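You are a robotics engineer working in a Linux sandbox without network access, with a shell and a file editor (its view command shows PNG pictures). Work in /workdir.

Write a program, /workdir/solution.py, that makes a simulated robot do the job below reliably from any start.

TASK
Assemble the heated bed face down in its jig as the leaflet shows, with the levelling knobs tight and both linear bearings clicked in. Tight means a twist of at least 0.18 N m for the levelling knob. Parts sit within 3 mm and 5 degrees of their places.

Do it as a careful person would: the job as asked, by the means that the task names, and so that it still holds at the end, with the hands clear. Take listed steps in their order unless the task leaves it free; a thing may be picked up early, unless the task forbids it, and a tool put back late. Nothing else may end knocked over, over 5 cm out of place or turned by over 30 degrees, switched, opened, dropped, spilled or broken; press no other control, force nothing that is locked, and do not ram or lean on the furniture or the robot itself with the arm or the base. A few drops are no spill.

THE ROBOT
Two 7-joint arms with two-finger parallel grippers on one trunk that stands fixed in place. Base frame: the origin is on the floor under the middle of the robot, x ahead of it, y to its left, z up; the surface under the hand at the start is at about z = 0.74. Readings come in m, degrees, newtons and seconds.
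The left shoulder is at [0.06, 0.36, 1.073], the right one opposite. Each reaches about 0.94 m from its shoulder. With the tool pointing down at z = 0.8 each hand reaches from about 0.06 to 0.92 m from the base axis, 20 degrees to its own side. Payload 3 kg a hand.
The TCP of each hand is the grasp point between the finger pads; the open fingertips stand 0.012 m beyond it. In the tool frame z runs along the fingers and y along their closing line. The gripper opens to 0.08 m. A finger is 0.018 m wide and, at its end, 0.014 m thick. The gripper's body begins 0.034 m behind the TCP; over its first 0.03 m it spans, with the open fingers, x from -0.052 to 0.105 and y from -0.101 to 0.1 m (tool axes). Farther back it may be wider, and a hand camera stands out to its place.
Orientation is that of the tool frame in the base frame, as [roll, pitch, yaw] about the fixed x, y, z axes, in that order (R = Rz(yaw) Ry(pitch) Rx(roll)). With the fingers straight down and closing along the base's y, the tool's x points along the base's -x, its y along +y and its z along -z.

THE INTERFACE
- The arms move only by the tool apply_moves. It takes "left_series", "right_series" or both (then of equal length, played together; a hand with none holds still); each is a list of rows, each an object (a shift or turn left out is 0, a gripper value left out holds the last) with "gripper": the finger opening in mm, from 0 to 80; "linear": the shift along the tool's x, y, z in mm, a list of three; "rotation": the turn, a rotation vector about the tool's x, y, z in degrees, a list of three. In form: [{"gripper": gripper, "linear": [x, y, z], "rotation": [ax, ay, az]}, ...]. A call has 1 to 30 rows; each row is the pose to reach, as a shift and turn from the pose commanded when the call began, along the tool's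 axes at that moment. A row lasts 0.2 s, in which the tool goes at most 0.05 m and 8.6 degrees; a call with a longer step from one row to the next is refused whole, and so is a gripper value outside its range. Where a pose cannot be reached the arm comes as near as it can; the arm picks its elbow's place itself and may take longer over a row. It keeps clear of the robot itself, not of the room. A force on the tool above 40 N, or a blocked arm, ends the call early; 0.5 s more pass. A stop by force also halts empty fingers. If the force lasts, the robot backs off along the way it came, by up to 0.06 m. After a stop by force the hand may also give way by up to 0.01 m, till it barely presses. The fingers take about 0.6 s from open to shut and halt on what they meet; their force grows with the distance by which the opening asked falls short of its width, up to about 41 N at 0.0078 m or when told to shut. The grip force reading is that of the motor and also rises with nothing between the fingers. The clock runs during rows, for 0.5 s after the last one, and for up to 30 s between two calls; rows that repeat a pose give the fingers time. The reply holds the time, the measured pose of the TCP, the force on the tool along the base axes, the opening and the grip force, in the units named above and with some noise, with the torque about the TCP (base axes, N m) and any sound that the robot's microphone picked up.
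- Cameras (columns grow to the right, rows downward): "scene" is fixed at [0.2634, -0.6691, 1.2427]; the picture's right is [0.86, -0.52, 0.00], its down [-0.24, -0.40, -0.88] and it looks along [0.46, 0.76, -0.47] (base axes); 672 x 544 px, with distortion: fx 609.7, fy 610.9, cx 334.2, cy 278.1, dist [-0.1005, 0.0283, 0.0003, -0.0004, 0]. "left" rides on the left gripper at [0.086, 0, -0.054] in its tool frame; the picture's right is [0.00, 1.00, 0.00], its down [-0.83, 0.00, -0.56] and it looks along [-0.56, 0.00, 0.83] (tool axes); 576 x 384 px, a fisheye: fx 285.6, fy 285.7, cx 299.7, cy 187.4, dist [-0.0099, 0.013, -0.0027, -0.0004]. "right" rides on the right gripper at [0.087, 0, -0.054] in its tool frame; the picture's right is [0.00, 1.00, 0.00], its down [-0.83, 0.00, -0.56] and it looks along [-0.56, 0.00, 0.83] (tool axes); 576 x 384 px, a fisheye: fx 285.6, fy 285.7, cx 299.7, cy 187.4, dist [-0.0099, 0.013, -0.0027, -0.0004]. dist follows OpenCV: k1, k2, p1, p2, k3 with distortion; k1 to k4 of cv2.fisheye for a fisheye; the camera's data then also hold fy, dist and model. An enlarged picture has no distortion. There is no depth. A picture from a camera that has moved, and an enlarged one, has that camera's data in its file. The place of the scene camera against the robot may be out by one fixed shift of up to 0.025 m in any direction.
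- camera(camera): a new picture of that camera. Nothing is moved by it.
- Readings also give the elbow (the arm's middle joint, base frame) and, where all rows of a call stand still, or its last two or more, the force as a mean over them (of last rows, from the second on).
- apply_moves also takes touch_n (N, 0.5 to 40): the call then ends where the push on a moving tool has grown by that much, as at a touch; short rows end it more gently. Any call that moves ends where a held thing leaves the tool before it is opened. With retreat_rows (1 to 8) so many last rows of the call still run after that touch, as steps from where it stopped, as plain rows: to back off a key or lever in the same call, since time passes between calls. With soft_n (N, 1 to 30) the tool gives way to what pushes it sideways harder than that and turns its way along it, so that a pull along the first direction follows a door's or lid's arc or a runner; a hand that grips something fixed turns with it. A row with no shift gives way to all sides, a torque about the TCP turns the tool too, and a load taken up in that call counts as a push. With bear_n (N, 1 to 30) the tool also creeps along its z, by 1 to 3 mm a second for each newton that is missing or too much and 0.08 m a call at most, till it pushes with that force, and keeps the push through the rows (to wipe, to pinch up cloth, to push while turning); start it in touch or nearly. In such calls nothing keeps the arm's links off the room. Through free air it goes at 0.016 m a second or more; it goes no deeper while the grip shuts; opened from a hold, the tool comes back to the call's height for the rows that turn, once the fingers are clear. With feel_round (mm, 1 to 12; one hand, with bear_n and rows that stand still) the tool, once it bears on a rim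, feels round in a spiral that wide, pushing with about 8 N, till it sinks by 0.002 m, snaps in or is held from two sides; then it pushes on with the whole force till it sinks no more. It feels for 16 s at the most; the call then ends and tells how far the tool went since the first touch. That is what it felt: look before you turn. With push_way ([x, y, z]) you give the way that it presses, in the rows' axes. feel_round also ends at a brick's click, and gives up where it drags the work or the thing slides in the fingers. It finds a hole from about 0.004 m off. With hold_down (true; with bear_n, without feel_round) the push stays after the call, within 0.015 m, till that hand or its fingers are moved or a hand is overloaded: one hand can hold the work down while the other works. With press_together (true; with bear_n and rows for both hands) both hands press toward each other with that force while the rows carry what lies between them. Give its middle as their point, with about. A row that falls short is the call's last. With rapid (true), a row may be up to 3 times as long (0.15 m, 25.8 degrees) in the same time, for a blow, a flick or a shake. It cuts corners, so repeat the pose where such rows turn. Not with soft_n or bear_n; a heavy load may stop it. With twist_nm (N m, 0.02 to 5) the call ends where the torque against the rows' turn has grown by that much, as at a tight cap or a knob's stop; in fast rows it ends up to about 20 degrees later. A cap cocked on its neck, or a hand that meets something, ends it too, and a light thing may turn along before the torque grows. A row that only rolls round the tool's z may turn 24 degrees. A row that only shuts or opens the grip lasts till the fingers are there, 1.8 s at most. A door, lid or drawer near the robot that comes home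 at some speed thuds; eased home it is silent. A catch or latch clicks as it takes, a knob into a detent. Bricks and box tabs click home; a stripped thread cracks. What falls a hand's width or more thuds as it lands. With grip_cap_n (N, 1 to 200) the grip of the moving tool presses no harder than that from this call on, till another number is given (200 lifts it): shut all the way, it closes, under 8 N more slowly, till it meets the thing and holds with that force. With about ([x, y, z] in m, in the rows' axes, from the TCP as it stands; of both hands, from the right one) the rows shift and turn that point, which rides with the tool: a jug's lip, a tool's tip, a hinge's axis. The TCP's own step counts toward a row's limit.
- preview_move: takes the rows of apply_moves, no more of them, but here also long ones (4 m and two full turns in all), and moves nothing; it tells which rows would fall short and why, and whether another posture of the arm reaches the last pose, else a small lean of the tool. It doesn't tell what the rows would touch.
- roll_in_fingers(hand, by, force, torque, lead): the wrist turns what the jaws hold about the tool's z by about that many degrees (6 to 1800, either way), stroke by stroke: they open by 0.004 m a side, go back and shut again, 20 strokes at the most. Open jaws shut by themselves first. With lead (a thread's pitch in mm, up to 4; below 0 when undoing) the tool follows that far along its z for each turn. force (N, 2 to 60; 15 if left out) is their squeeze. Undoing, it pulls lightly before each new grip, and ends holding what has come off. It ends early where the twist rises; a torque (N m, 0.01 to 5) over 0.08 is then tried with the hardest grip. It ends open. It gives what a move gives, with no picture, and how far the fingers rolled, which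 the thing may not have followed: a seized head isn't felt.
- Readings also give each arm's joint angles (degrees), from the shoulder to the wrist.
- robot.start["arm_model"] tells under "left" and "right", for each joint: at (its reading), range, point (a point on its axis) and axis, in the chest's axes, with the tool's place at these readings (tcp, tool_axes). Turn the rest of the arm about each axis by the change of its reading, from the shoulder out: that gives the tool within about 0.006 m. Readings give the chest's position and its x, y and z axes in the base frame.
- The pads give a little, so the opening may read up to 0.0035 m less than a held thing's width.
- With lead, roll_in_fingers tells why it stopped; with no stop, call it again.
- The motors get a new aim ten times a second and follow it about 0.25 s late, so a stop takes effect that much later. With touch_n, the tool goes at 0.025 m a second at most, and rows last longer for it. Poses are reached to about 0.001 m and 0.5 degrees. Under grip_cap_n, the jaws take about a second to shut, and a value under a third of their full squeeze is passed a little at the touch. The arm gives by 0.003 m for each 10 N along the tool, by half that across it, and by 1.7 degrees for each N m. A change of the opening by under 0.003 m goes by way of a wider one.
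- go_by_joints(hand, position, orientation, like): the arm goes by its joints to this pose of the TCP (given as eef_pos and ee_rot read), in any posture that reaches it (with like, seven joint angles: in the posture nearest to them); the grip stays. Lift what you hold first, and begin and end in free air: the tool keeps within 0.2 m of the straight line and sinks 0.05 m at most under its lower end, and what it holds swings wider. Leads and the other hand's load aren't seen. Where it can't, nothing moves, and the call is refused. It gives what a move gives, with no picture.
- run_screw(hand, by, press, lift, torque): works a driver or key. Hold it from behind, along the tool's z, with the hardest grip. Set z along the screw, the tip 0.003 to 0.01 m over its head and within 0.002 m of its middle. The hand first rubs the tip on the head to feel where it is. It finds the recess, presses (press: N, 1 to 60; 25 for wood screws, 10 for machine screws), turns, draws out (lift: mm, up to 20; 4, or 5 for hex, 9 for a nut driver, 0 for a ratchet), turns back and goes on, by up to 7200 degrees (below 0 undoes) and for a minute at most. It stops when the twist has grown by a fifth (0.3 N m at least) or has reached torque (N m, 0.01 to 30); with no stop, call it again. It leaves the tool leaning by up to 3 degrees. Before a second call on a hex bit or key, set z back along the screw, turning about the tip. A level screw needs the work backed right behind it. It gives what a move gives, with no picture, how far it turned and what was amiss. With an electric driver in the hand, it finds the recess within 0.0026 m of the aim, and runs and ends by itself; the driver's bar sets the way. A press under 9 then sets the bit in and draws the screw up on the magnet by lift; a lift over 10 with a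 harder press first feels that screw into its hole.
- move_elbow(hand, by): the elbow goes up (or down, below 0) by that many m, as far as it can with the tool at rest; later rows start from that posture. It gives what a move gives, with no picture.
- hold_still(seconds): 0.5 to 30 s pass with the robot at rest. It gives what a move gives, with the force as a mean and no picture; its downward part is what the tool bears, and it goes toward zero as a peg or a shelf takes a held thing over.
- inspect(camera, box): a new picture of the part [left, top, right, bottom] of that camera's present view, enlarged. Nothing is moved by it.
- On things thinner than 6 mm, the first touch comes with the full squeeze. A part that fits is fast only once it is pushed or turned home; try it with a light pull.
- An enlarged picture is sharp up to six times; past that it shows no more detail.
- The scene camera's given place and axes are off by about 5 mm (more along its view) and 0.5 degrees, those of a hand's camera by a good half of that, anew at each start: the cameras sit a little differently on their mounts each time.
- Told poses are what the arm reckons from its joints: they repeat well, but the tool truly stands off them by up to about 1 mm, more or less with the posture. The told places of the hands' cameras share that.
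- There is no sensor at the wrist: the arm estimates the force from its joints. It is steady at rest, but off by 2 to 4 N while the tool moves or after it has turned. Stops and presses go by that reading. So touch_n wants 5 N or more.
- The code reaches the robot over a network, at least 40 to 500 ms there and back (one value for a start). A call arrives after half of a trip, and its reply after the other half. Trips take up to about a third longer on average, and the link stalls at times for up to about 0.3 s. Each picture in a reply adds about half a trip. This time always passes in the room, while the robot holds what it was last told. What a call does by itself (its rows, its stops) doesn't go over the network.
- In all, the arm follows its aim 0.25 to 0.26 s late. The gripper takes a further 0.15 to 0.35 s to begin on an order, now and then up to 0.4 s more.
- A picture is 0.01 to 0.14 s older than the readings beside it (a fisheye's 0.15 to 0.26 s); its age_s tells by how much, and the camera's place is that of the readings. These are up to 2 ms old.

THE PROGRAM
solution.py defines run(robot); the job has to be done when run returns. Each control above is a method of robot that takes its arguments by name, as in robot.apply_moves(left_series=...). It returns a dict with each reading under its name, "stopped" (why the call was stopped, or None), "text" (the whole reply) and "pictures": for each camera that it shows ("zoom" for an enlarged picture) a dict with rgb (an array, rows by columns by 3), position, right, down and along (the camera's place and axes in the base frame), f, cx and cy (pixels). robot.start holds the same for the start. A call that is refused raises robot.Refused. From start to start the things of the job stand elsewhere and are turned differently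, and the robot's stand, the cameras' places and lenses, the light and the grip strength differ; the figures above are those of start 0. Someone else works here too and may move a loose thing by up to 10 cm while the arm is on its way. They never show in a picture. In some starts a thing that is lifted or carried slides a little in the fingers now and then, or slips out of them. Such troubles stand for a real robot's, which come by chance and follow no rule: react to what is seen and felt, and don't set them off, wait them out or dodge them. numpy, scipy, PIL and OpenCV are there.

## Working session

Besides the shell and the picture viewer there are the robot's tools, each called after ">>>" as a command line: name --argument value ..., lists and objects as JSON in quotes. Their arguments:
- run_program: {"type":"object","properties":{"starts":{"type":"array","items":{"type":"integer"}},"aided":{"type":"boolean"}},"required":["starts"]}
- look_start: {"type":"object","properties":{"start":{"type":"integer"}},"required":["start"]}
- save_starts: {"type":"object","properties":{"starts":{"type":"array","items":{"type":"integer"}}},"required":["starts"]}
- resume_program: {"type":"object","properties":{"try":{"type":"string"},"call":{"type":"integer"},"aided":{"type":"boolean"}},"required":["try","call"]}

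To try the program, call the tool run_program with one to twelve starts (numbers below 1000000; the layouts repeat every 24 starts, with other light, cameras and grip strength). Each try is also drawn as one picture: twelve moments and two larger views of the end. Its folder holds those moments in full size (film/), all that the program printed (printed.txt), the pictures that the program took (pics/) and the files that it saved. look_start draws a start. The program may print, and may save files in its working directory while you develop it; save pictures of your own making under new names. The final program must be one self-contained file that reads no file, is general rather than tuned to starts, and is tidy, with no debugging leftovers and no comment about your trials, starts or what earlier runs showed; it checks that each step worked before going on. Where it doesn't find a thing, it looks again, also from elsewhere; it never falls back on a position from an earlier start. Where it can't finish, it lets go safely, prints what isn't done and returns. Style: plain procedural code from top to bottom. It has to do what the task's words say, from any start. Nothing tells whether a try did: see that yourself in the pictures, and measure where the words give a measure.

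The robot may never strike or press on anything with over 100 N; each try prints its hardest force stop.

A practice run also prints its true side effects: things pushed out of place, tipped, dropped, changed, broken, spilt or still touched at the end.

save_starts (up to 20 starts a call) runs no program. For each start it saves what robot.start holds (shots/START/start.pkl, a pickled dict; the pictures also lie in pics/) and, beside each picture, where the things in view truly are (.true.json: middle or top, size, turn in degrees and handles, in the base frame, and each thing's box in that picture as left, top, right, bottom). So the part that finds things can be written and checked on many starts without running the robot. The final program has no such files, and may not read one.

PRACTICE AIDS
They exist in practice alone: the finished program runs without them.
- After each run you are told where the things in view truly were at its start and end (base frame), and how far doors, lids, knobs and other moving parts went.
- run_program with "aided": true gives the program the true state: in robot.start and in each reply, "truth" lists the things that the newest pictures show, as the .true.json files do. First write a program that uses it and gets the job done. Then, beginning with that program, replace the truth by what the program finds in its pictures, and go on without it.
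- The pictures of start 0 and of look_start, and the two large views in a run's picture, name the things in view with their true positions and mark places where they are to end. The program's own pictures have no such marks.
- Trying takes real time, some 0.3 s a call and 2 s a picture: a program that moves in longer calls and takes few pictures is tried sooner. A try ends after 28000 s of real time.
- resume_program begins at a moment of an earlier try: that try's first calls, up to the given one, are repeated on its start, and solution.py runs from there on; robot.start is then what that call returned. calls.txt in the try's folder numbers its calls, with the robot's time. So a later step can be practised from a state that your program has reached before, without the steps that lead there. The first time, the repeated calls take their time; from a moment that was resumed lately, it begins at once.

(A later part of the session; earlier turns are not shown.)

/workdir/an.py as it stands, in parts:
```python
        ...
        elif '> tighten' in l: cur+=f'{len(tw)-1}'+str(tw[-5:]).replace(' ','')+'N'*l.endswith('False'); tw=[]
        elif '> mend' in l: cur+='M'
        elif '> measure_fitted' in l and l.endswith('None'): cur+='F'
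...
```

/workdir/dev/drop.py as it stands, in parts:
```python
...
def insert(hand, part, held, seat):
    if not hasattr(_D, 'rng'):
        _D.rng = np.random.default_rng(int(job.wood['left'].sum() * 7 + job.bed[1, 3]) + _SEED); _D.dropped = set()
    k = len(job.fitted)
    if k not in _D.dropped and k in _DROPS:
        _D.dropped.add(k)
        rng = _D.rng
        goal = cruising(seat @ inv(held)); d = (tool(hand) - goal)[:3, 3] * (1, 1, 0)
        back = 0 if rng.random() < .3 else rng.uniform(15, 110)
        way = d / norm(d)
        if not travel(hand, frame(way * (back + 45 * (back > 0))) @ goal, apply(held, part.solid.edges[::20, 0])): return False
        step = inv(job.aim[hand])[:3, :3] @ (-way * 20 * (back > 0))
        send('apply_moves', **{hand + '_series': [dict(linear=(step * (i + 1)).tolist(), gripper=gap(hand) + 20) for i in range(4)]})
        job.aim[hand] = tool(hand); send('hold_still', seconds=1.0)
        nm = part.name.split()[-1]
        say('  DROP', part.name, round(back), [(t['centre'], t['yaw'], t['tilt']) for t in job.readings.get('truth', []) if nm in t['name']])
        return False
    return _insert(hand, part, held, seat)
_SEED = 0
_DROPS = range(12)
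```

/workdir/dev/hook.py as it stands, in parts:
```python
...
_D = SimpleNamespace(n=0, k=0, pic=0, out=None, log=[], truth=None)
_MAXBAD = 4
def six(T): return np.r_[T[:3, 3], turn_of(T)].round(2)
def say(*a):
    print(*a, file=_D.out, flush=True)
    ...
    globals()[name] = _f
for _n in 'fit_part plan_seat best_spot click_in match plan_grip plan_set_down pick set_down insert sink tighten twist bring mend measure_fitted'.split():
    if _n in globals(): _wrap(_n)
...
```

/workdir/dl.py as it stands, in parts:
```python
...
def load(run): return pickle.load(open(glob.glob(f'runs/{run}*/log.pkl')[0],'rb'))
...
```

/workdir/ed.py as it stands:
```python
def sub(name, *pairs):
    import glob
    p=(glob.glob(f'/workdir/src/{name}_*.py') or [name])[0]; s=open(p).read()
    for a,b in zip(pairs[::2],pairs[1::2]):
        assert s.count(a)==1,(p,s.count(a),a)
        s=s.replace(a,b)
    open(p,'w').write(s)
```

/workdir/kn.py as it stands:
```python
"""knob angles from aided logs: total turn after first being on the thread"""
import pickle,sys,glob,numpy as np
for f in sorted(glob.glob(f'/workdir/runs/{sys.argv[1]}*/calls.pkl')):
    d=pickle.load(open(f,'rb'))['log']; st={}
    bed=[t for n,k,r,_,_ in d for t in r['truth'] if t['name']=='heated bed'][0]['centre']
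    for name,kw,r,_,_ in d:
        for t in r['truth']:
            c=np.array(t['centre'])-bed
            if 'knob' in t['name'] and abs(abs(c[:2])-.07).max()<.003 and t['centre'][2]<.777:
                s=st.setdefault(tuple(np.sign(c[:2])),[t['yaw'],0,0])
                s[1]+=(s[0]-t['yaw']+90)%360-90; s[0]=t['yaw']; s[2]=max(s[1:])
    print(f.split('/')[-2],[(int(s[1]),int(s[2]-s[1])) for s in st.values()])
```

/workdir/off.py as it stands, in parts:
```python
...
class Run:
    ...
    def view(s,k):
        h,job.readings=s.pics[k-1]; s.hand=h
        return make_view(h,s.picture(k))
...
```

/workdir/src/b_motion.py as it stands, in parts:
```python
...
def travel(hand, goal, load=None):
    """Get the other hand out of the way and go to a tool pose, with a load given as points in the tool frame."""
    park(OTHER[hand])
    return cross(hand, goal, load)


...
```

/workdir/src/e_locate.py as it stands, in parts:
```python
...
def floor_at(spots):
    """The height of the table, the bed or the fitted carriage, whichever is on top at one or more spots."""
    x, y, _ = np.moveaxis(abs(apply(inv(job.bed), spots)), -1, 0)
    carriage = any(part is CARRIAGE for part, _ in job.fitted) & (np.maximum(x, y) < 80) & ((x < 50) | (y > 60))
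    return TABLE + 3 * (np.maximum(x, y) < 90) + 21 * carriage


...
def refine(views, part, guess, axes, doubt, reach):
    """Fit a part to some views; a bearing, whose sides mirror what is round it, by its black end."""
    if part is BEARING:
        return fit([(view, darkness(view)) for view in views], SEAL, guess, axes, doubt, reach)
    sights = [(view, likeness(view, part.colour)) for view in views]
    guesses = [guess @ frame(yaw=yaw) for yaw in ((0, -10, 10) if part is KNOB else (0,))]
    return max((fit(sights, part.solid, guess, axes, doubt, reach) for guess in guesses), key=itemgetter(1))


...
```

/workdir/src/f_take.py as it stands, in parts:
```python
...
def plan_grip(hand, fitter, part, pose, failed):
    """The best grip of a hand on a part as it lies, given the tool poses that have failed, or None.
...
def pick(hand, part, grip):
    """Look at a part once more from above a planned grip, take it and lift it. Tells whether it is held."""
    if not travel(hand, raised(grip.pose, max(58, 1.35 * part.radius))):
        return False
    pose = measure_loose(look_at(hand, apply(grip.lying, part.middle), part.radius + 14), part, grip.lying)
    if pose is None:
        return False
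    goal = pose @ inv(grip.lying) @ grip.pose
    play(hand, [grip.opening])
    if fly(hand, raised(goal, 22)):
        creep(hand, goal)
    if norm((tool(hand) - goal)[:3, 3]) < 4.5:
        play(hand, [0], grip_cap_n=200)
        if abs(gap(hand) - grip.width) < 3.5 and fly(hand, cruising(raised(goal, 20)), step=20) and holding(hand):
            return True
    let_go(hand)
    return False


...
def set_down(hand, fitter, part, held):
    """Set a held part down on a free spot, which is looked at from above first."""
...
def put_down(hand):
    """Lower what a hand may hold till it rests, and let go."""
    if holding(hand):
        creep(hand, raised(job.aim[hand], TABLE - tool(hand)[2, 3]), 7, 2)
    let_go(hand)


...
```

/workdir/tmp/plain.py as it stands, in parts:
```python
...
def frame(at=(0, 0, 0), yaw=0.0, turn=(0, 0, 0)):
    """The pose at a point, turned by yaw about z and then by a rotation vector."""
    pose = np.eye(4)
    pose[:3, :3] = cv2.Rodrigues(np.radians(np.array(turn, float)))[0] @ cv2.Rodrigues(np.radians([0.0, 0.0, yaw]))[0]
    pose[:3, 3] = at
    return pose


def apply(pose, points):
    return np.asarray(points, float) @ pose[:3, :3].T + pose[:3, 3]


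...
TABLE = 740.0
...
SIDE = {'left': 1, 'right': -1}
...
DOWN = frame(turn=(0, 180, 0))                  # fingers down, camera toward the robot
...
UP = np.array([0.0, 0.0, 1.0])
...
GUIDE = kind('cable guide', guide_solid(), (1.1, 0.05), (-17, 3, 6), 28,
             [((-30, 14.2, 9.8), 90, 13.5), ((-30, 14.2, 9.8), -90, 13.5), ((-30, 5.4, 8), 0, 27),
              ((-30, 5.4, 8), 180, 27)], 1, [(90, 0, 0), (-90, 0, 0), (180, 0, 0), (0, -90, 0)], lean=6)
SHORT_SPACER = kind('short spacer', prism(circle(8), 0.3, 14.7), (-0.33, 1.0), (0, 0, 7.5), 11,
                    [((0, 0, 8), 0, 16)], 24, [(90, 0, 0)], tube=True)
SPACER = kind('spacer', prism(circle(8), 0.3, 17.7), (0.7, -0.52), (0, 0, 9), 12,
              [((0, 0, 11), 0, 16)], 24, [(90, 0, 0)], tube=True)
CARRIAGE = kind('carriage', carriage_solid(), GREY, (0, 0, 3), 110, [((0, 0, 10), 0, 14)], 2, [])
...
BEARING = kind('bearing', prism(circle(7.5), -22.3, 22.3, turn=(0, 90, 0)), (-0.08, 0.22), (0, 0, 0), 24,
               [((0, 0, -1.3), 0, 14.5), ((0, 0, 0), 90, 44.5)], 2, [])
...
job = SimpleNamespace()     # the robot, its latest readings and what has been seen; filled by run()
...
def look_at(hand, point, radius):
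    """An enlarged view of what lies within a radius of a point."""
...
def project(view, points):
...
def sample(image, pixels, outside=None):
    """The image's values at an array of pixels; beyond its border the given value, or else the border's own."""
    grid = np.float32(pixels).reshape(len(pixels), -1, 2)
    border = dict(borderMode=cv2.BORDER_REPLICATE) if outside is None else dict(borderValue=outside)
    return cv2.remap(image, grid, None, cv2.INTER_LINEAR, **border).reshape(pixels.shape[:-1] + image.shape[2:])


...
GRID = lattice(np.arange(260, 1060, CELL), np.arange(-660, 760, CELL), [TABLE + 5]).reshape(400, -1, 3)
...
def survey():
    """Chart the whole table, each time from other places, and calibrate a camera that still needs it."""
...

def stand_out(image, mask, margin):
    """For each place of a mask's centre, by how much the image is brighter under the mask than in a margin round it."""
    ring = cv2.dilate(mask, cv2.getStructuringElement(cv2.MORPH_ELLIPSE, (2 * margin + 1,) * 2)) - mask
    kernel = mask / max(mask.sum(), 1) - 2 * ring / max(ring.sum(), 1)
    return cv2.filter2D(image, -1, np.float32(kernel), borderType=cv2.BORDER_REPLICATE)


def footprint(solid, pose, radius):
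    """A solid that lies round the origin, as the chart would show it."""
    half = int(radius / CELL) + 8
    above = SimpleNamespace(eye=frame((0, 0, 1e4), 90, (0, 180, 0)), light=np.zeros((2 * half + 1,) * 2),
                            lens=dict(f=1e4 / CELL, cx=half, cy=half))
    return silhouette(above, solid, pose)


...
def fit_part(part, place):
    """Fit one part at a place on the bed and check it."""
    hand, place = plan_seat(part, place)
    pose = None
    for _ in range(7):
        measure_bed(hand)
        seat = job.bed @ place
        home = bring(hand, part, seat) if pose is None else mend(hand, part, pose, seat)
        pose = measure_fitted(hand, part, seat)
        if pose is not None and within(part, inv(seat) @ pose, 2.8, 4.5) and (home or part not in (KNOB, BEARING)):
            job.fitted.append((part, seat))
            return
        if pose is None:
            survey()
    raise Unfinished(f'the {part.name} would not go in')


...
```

```bash
cd /workdir && python3 - <<'E'
from ed import sub
sub('e','''    if part is BEARING:
        sight = apply''','''    if part is BEARING:
        if floor_at(guess[:3, 3]) > TABLE:      # neither its grey nor its black stands out there
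            return guess
        sight = apply''')
open('src/e_locate.py','a').write('''

def overlook(hand):
    """Two views of the whole bed, from places that are the same each time."""
    views = []
    for yaw in (0, -90):
        travel(hand, job.bed @ frame((0, 0, 170), yaw * SIDE[hand]) @ DOWN)
        views.append(look_at(hand, apply(job.bed, (0, 0, 24)), 125))
    return views


def spot_stray(before, after):
    """The pose of a bearing that has come to lie on the assembly between two sets of views, or None."""
    rated, floor = [], floor_at(GRID)
    for level in TABLE + np.array([10.5, 31.5, 36, 40, 44]):
        points, change = GRID * (1, 1, 0) + level * UP, 0
        for pair in zip(before, after):
            old, new = (sample(np.log(view.light), project(view, points)) for view in pair)
            change += np.clip(abs(new - old - np.median((new - old)[floor > TABLE])) / 0.25 - 0.2, 0, 1) / len(before)
        for yaw in range(0, 180, 10):
            score = stand_out(change, footprint(BEARING.solid, frame(yaw=yaw), 24), 4, 0.7)
            score *= (floor > TABLE) & (floor < level - 7)
            rated.append((score.max(), frame(points.reshape(-1, 3)[score.argmax()], yaw)))
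    score, pose = max(rated, key=itemgetter(0))
    return pose if score > 0.25 else None
''')
sub('d',"def stand_out(image, mask, margin):","def stand_out(image, mask, margin, weight=2):","- 2 * ring","- weight * ring")
open('src/f_take.py','a').write('''

def retrieve_bearing(hand, before):
    """Put a bearing that has fallen on the assembly back on the table, given views from before its fall."""
    failed = []
    for _ in range(4):
        pose = spot_stray(before, overlook(hand))
        grip = None if pose is None else plan_grip(hand, None, BEARING, pose, failed)
        if grip is None:
            return
        if pick(hand, BEARING, grip):
            set_down(hand, hand, BEARING, grip.held)
        failed.append(grip.pose)
''')
sub('g',"    pose = None\n    for _ in range(7):","    pose, before = None, overlook(hand) if part is BEARING else None\n    for _ in range(7):",
"""        if pose is None:
            survey()""","""        if pose is None:
            if part is BEARING:
                retrieve_bearing(hand, before)
            survey()""")
sub('dev/hook.py',"tighten twist bring","tighten spot_stray bring","_MAXBAD = 4","_MAXBAD = 3")
sub('dev/drop.py',"    if k not in _D.dropped and k in _DROPS:","    if k == 5 and _D.rng.random() < .5: _D.dropped.add(k)\n    if k not in _D.dropped and k in _DROPS:",
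"_SEED = 0","""_fp = fit_part
def fit_part(part, place):
    try: _fp(part, place)
    except Unfinished as e:
        say('  FAIL', part.name, e); print('FAIL', len(job.fitted), part.name, e)
        if part is CARRIAGE: raise
        for hand in SIDE: put_down(hand)
        job.fitted.append((part, job.bed @ place))
_SEED = 0""","_DROPS = range(12)","_DROPS = (0, 1, 2, 4, 5, 6, 9, 10, 11)")
sub('an.py',"        elif '> mend' in l","        elif 'DROP' in l: cur+='_v_'\n        elif 'FAIL' in l: cur+='FAIL'\n        elif '> spot_stray' in l: cur+='y' if l.endswith('None') else 'Y'\n        elif '> mend' in l")
E
./build.sh dev/hook.py dev/drop.py; cat > tmp/g4.py <<'E'
exec(open('/workdir/off.py').read())
vars(job).update(pickle.load(open('runs/016_start5/state146.pkl','rb')))
job.fitted=[(p,T) for p,(_,T) in zip([GUIDE,SHORT_SPACER,SPACER,CARRIAGE],job.fitted)]
R=Run('016_start5'); print(spot_stray([R.view(11),R.view(12)],[R.view(11),R.view(12)]))
E
python3 tmp/g4.py
```

```text
None
```

>>> run_program --starts '[24,3,29,32,33,35]' --aided true

```text
start 24: the program ran to its end; ended at 712 s after 506 calls; force stops 0; side effects: none; picture: runs/018_start24/film.png
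truly, at the start (base frame, m): cable guide middle [0.605, -0.006, 0.747], turned 43.0 degrees; short silicone spacer middle [0.688, -0.022, 0.747], turned -110.0 degrees; silicone spacer middle [0.569, 0.107, 0.749], turned -81.0 degrees; silicone spacer middle [0.759, 0.001, 0.749], turned 66.0 degrees; silicone spacer middle [0.666, -0.142, 0.749], turned 145.0 degrees; bed carriage middle [0.773, 0.482, 0.749], turned 150.0 degrees; linear bearing middle [0.827, -0.078, 0.747], turned -152.0 degrees; linear bearing middle [0.422, -0.133, 0.747], turned 171.0 degrees; levelling knob middle [0.717, 0.314, 0.747], turned -54.0 degrees; levelling knob middle [0.821, -0.263, 0.747], turned -138.0 degrees; levelling knob middle [0.534, -0.181, 0.747], turned -20.0 degrees; levelling knob middle [0.548, 0.261, 0.747], turned -138.0 degrees; heated bed middle [0.705, 0.14, 0.758], turned -90.0 degrees; pinned planet carrier middle [0.63, -0.345, 0.755], turned -70.0 degrees; bare stepper motor middle [0.62, -0.455, 0.771], turned -86.0 degrees; ring gear housing middle [0.757, -0.418, 0.751], turned -78.0 degrees
truly, at the end (base frame, m): cable guide middle [0.781, 0.084, 0.75], turned -89.0 degrees; short silicone spacer middle [0.775, 0.07, 0.753], turned -130.0 degrees; silicone spacer middle [0.775, 0.21, 0.752], turned 5.0 degrees; silicone spacer middle [0.635, 0.07, 0.752], turned 71.0 degrees; silicone spacer middle [0.635, 0.21, 0.752], turned -171.0 degrees; bed carriage middle [0.715, 0.194, 0.752], turned 90.0 degrees; linear bearing middle [0.827, -0.078, 0.747], turned -152.0 degrees; linear bearing middle [0.422, -0.133, 0.747], turned 171.0 degrees; levelling knob middle [0.717, 0.314, 0.747], turned -54.0 degrees; levelling knob middle [0.821,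 -0.263, 0.747], turned -138.0 degrees; levelling knob middle [0.534, -0.181, 0.747], turned -20.0 degrees; levelling knob middle [0.548, 0.261, 0.747], turned -138.0 degrees; bare stepper motor middle [0.62, -0.455, 0.771], turned -86.0 degrees; pinned planet carrier middle [0.63, -0.345, 0.755], turned -70.0 degrees
FAIL 5 carriage dev stop surveys
Stopped: dev stop surveys. Not done: carriage, knob, knob, knob, knob, bearing, bearing

start 3: the program ran to its end; ended at 783 s after 585 calls; force stops 0; side effects: none; picture: runs/018_start3/film.png
truly, at the start (base frame, m): cable guide middle [0.771, 0.029, 0.747], turned 57.0 degrees; short silicone spacer middle [0.585, -0.086, 0.747], turned -69.0 degrees; silicone spacer middle [0.541, -0.024, 0.749], turned -70.0 degrees; silicone spacer middle [0.493, -0.073, 0.749], turned 178.0 degrees; silicone spacer middle [0.494, 0.144, 0.749], turned 178.0 degrees; bed carriage middle [0.625, 0.429, 0.749], turned 87.0 degrees; linear bearing middle [0.655, 0.033, 0.747], turned 166.0 degrees; linear bearing middle [0.411, 0.073, 0.747], turned 174.0 degrees; levelling knob middle [0.602, -0.173, 0.747], turned 3.0 degrees; levelling knob middle [0.875, -0.172, 0.747], turned 24.0 degrees; levelling knob middle [0.799, -0.164, 0.747], turned -169.0 degrees; levelling knob middle [0.8, 0.364, 0.747], turned 95.0 degrees; heated bed middle [0.705, 0.19, 0.758], turned -90.0 degrees; pinned planet carrier middle [0.63, -0.295, 0.755], turned -70.0 degrees; bare stepper motor middle [0.62, -0.405, 0.771], turned -86.0 degrees; ring gear housing middle [0.757, -0.368, 0.751], turned -78.0 degrees
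truly, at the end (base frame, m): cable guide middle [0.781, 0.135, 0.75], turned -88.0 degrees; short silicone spacer middle [0.775, 0.121, 0.753], turned 126.0 degrees; silicone spacer middle [0.64, 0.123, 0.781], turned -55.0 degrees; silicone spacer middle [0.636, 0.261, 0.752], turned -152.0 degrees; silicone spacer middle [0.776, 0.261, 0.752], turned -39.0 degrees; bed carriage middle [0.69, 0.256, 0.763], turned 91.0 degrees; linear bearing middle [0.655, 0.033, 0.747], turned 166.0 degrees; linear bearing middle [0.411, 0.073, 0.747], turned 174.0 degrees; levelling knob middle [0.602, -0.173, 0.747], turned 3.0 degrees; levelling knob middle [0.875, -0.172, 0.747], turned 24.0 degrees; levelling knob middle [0.799, -0.164, 0.747], turned -169.0 degrees; levelling knob middle [0.8, 0.364, 0.747], turned 95.0 degrees; bare stepper motor middle [0.62, -0.405, 0.771], turned -86.0 degrees; pinned planet carrier middle [0.63, -0.295, 0.755], turned -70.0 degrees
FAIL 4 spacer dev stop surveys
FAIL 5 carriage dev stop surveys
Stopped: dev stop surveys. Not done: carriage, knob, knob, knob, knob, bearing, bearing

start 29: the program ran to its end; ended at 2105 s after 1364 calls; force stops 0; side effects: none; picture: runs/018_start29/film.png
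truly, at the start (base frame, m): cable guide middle [0.563, -0.024, 0.747], turned -24.0 degrees; short silicone spacer middle [0.663, -0.037, 0.747], turned 9.0 degrees; silicone spacer middle [0.908, -0.115, 0.749], turned 48.0 degrees; silicone spacer middle [0.594, 0.036, 0.749], turned -110.0 degrees; silicone spacer middle [0.444, 0.091, 0.749], turned 114.0 degrees; bed carriage middle [0.511, 0.421, 0.749], turned -94.0 degrees; linear bearing middle [0.484, 0.066, 0.747], turned 78.0 degrees; linear bearing middle [0.687, -0.165, 0.747], turned -1.0 degrees; levelling knob middle [0.771, 0.017, 0.747], turned -64.0 degrees; levelling knob middle [0.528, -0.134, 0.747], turned 175.0 degrees; levelling knob middle [0.468, -0.018, 0.747], turned -11.0 degrees; levelling knob middle [0.76, 0.342, 0.747], turned -19.0 degrees; heated bed middle [0.655, 0.19, 0.758], turned -90.0 degrees; pinned planet carrier middle [0.58, -0.295, 0.755], turned -70.0 degrees; leaflet middle [0.913, 0.173, 0.873], turned -91.0 degrees; bare stepper motor middle [0.57, -0.405, 0.771], turned -86.0 degrees
truly, at the end (base frame, m): cable guide middle [0.73, 0.135, 0.75], turned -89.0 degrees; short silicone spacer middle [0.725, 0.121, 0.753], turned 105.0 degrees; silicone spacer middle [0.585, 0.121, 0.752], turned 116.0 degrees; silicone spacer middle [0.584, 0.261, 0.752], turned -84.0 degrees; silicone spacer middle [0.724, 0.26, 0.752], turned -121.0 degrees; bed carriage middle [0.655, 0.191, 0.77], turned 90.0 degrees; linear bearing middle [0.636, 0.154, 0.771], turned 81.0 degrees; linear bearing middle [0.692, 0.19, 0.774], turned -90.0 degrees; levelling knob middle [0.616, 0.102, 0.757], turned -137.0 degrees; levelling knob middle [0.585, 0.261, 0.77], turned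 135.0 degrees; levelling knob middle [0.724, 0.121, 0.77], turned -69.0 degrees; levelling knob middle [0.725, 0.261, 0.77], turned -137.0 degrees; bare stepper motor middle [0.57, -0.405, 0.771], turned -86.0 degrees; pinned planet carrier middle [0.58, -0.295, 0.755], turned -70.0 degrees; ring gear housing middle [0.707, -0.368, 0.751], turned -78.0 degrees
FAIL 1 short spacer dev stop surveys
FAIL 6 knob dev stop
FAIL 9 knob dev stop surveys
FAIL 11 bearing no bearing could be found and taken
The heated bed is assembled.

start 32: the program ran to its end; ended at 1858 s after 1039 calls; force stops 1, the hardest at 40 N; side effects: none; picture: runs/018_start32/film.png
truly, at the start (base frame, m): cable guide middle [0.558, -0.124, 0.747], turned 66.0 degrees; short silicone spacer middle [0.607, -0.207, 0.747], turned 54.0 degrees; silicone spacer middle [0.832, 0.189, 0.749], turned 157.0 degrees; silicone spacer middle [0.728, -0.228, 0.749], turned 14.0 degrees; silicone spacer middle [0.567, 0.162, 0.749], turned -5.0 degrees; bed carriage middle [0.605, 0.459, 0.749], turned 100.0 degrees; linear bearing middle [0.734, 0.001, 0.747], turned -171.0 degrees; linear bearing middle [0.679, -0.124, 0.747], turned -22.0 degrees; levelling knob middle [0.498, 0.082, 0.747], turned 166.0 degrees; levelling knob middle [0.664, -0.061, 0.747], turned 63.0 degrees; levelling knob middle [0.564, -0.041, 0.747], turned 4.0 degrees; levelling knob middle [0.747, 0.376, 0.747], turned -51.0 degrees; pinned planet carrier middle [0.63, -0.295, 0.755], turned -70.0 degrees; heated bed middle [0.705, 0.19, 0.758], turned -90.0 degrees; bare stepper motor middle [0.62, -0.405, 0.771], turned -86.0 degrees; ring gear housing middle [0.757, -0.368, 0.751], turned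 -78.0 degrees
truly, at the end (base frame, m): cable guide middle [0.781, 0.134, 0.75], turned -90.0 degrees; short silicone spacer middle [0.775, 0.12, 0.753], turned -169.0 degrees; silicone spacer middle [0.635, 0.26, 0.752], turned 109.0 degrees; silicone spacer middle [0.636, 0.12, 0.752], turned 74.0 degrees; silicone spacer middle [0.775, 0.26, 0.752], turned 80.0 degrees; bed carriage middle [0.706, 0.189, 0.77], turned 90.0 degrees; linear bearing middle [0.743, 0.189, 0.774], turned 89.0 degrees; linear bearing middle [0.669, 0.189, 0.774], turned -90.0 degrees; levelling knob middle [0.775, 0.12, 0.77], turned 25.0 degrees; levelling knob middle [0.636, 0.12, 0.77], turned -95.0 degrees; levelling knob middle [0.775, 0.26, 0.77], turned -32.0 degrees; levelling knob middle [0.635, 0.26, 0.77], turned -169.0 degrees; bare stepper motor middle [0.62, -0.405, 0.771], turned -86.0 degrees; pinned planet carrier middle [0.63, -0.295, 0.755], turned -70.0 degrees
FAIL 9 knob dev stop
The heated bed is assembled.

start 33: the program ran to its end; ended at 1829 s after 1096 calls; force stops 0; side effects: none; picture: runs/018_start33/film.png
truly, at the start (base frame, m): cable guide middle [0.81, 0.042, 0.747], turned -69.0 degrees; short silicone spacer middle [0.603, 0.176, 0.747], turned -3.0 degrees; silicone spacer middle [0.605, 0.088, 0.749], turned -82.0 degrees; silicone spacer middle [0.829, -0.148, 0.749], turned 15.0 degrees; silicone spacer middle [0.872, -0.127, 0.749], turned 78.0 degrees; bed carriage middle [0.714, 0.512, 0.749], turned -138.0 degrees; linear bearing middle [0.672, -0.121, 0.747], turned -166.0 degrees; linear bearing middle [0.739, 0.036, 0.747], turned 87.0 degrees; levelling knob middle [0.566, 0.229, 0.747],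 turned 28.0 degrees; levelling knob middle [0.596, -0.04, 0.747], turned 149.0 degrees; levelling knob middle [0.66, 0.041, 0.747], turned 122.0 degrees; levelling knob middle [0.885, 0.495, 0.747], turned -135.0 degrees; pinned planet carrier middle [0.68, -0.245, 0.755], turned -70.0 degrees; bare stepper motor middle [0.67, -0.355, 0.771], turned -86.0 degrees; heated bed middle [0.755, 0.24, 0.758], turned -90.0 degrees; ring gear housing middle [0.807, -0.319, 0.751], turned -78.0 degrees
truly, at the end (base frame, m): cable guide middle [0.831, 0.183, 0.75], turned -90.0 degrees; short silicone spacer middle [0.825, 0.169, 0.753], turned 69.0 degrees; silicone spacer middle [0.825, 0.31, 0.752], turned 120.0 degrees; silicone spacer middle [0.685, 0.309, 0.752], turned 165.0 degrees; bed carriage middle [0.756, 0.24, 0.77], turned 90.0 degrees; linear bearing middle [0.793, 0.24, 0.774], turned 90.0 degrees; linear bearing middle [0.719, 0.24, 0.774], turned -90.0 degrees; levelling knob middle [0.826, 0.169, 0.77], turned -124.0 degrees; levelling knob middle [0.825, 0.309, 0.77], turned 132.0 degrees; levelling knob middle [0.685, 0.309, 0.77], turned 49.0 degrees; levelling knob middle [0.686, 0.169, 0.77], turned 22.0 degrees; bare stepper motor middle [0.67, -0.355, 0.771], turned -86.0 degrees
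FAIL 4 spacer dev stop surveys
The heated bed is assembled.

start 35: the program ran to its end; ended at 1948 s after 1176 calls; force stops 2, the hardest at 40 N; side effects: none; picture: runs/018_start35/film.png
truly, at the start (base frame, m): cable guide middle [0.537, 0.195, 0.747], turned 50.0 degrees; short silicone spacer middle [0.83, -0.048, 0.747], turned -11.0 degrees; silicone spacer middle [0.763, -0.119, 0.749], turned 156.0 degrees; silicone spacer middle [0.659, -0.177, 0.749], turned -165.0 degrees; silicone spacer middle [0.735, 0.099, 0.749], turned -107.0 degrees; bed carriage middle [0.618, 0.489, 0.749], turned 29.0 degrees; linear bearing middle [0.664, -0.021, 0.747], turned -141.0 degrees; linear bearing middle [0.683, 0.049, 0.747], turned -92.0 degrees; levelling knob middle [0.773, 0.04, 0.747], turned -32.0 degrees; levelling knob middle [0.498, -0.043, 0.747], turned 18.0 degrees; levelling knob middle [0.652, -0.119, 0.747], turned 43.0 degrees; levelling knob middle [0.794, 0.394, 0.747], turned -9.0 degrees; pinned planet carrier middle [0.63, -0.245, 0.755], turned -70.0 degrees; bare stepper motor middle [0.62, -0.355, 0.771], turned -86.0 degrees; heated bed middle [0.705, 0.24, 0.758], turned -90.0 degrees; ring gear housing middle [0.757, -0.318, 0.751], turned -78.0 degrees
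truly, at the end (base frame, m): cable guide middle [0.781, 0.184, 0.75], turned -90.0 degrees; short silicone spacer middle [0.775, 0.17, 0.753], turned 79.0 degrees; silicone spacer middle [0.636, 0.17, 0.752], turned -168.0 degrees; silicone spacer middle [0.635, 0.31, 0.752], turned -113.0 degrees; silicone spacer middle [0.776, 0.31, 0.752], turned -78.0 degrees; bed carriage middle [0.706, 0.24, 0.77], turned -90.0 degrees; linear bearing middle [0.743, 0.24, 0.774], turned -91.0 degrees; linear bearing middle [0.669, 0.24, 0.774], turned -90.0 degrees; levelling knob middle [0.643, 0.172, 0.779], turned -38.0 degrees; levelling knob middle [0.776, 0.17, 0.77], turned -56.0 degrees; levelling knob middle [0.635, 0.31, 0.77], turned -44.0 degrees; levelling knob middle [0.775, 0.31, 0.77], turned -109.0 degrees; bare stepper motor middle [0.62, -0.355, 0.771], turned -86.0 degrees
FAIL 9 knob dev stop surveys
FAIL 11 bearing the bearing would not go in
The heated bed is assembled.
```

```bash
cd /workdir; python3 an.py 018; python3 kn.py 018
```

```text
3 | ca22:.p_v_F.p~i sh92:.p_v_F.pd.pi sp178:.p_v_F.pd.piiM sp283:.p~i sp310:.p_v_F...S....S....SFAIL ca449:.p_v_F....S..S...SFAIL
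24 | ca22:.pd.p_v_F.pd.pi sh130:.p_v_F.pi sp196:.p_v_F.pi sp262:.pd.p~i sp311:.p_v_F.pi ca377:.p_v_F...S..S..SFAIL
29 | ca22:.P.pd.p_v_F.pi sh116:.p_v_F..S....S...SFAIL sp249:.p_v_F.pi sp316:.pi sp341:.pd.p_v_F.pi ca429:.P.p_v_~~~KIMiM kn522:.p_v_F.pi32[-11,1,-4,-10,0]N20[-2,-1,-6,1,-1]NMFAIL kn766:.RRP.pi15[-6,-4,48,39,44] kn844:.RRP.RRP.RRPRS.pi15[-10,-3,45,40,33] kn951:.p_v_F.P.PS.P.PS.P.PSFAIL be1099:.p_v_FYPYPYPYP.pd.p~i!POP be1245:..P....S.x9S...FAIL
32 | ca22:.p_v_ sh47:.pd.p_v_F.pd.pi sp155:.p_v_F.pi sp221:.pd.pi sp266:.pd.p_v_F.pi ca354:.pi kn382:.p_v_15[17,12,22,31,95]M kn465:.pi16[-1,42,11,54,62] kn539:.pi!12[1,-4,-20,0,10]N4[17,21,50,-3,21]M kn630:.p_v_F.pi32[15,4,13,6,3]N20[-3,-3,-17,11,-5]NMFAIL be874:.P.p_v_M be924:.pd.p_v_FYpdy.pi
33 | ca22:.p_v_F.pd.pi sh108:.p_v_F.pi sp174:.p_v_F.pd.p~i sp264:.pd.pi sp311:.p_v_FSSSFAIL ca417:.pi kn446:.p_v_F.p~i21[3,15,18,33,43] kn578:.pi15[5,10,61,20,30] kn649:.pi14[-9,4,36,42,49] kn720:.pd.p_v_F.pi15[-4,-1,33,46,33] be852:.pd.p_v_FYpdy..pi be969:.p_v_FYPYPYPYpd.pi
35 | ca22:.pd.p_v_F.pd.pd.p~i sh152:.pd.p_v_F.p~i sp242:.p_v_F.p~i sp310:.pd.p~~~i sp363:.pd.p_v_F.p~~i ca455:.p~i kn485:.p_v_16[5,1,58,34,19]M kn571:.p~i!14[3,8,5,15,18]N4[-2,43,16,45,22]M kn670:.pd.pd.pd.pd.p~~~i!14[-1,-12,5,9,16]N4[-39,43,45,37,44]M kn853:.p_v_F..S.PS..SFAIL be978:.p_v_M be1021:.p_v_~~CM~~CM~~CM~~CM~~CM~~CMFAIL
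018_start24 []
018_start29 [(4689, 4), (2237, 1), (2266, 1)]
018_start3 []
018_start32 [(2285, 0), (2252, 1), (2270, 0), (4685, 0)]
018_start33 [(2284, 1), (2237, 0), (2263, 1), (2258, 1)]
018_start35 [(2274, 1), (2239, 1), (2265, 0)]
```

```bash
cd /workdir && wc -l src/*.py dev/*.py && cat build.sh
```

```text
  220 src/a_geometry.py
  141 src/b_motion.py
  134 src/c_vision.py
  119 src/d_chart.py
  141 src/e_locate.py
  176 src/f_take.py
  211 src/g_fit.py
   32 dev/drop.py
   40 dev/e1.py
   33 dev/e2.py
   65 dev/e3.py
   70 dev/e4.py
   13 dev/e5.py
   25 dev/e6.py
   42 dev/e7.py
   83 dev/hook.py
   73 dev/lib0.py
 1618 total
#!/bin/bash
# usage: build.sh [extra files...]  -> solution.py = src/*.py + extras
cd /workdir; cat src/*.py "$@" > solution.py; python3 -c "import solution"
```

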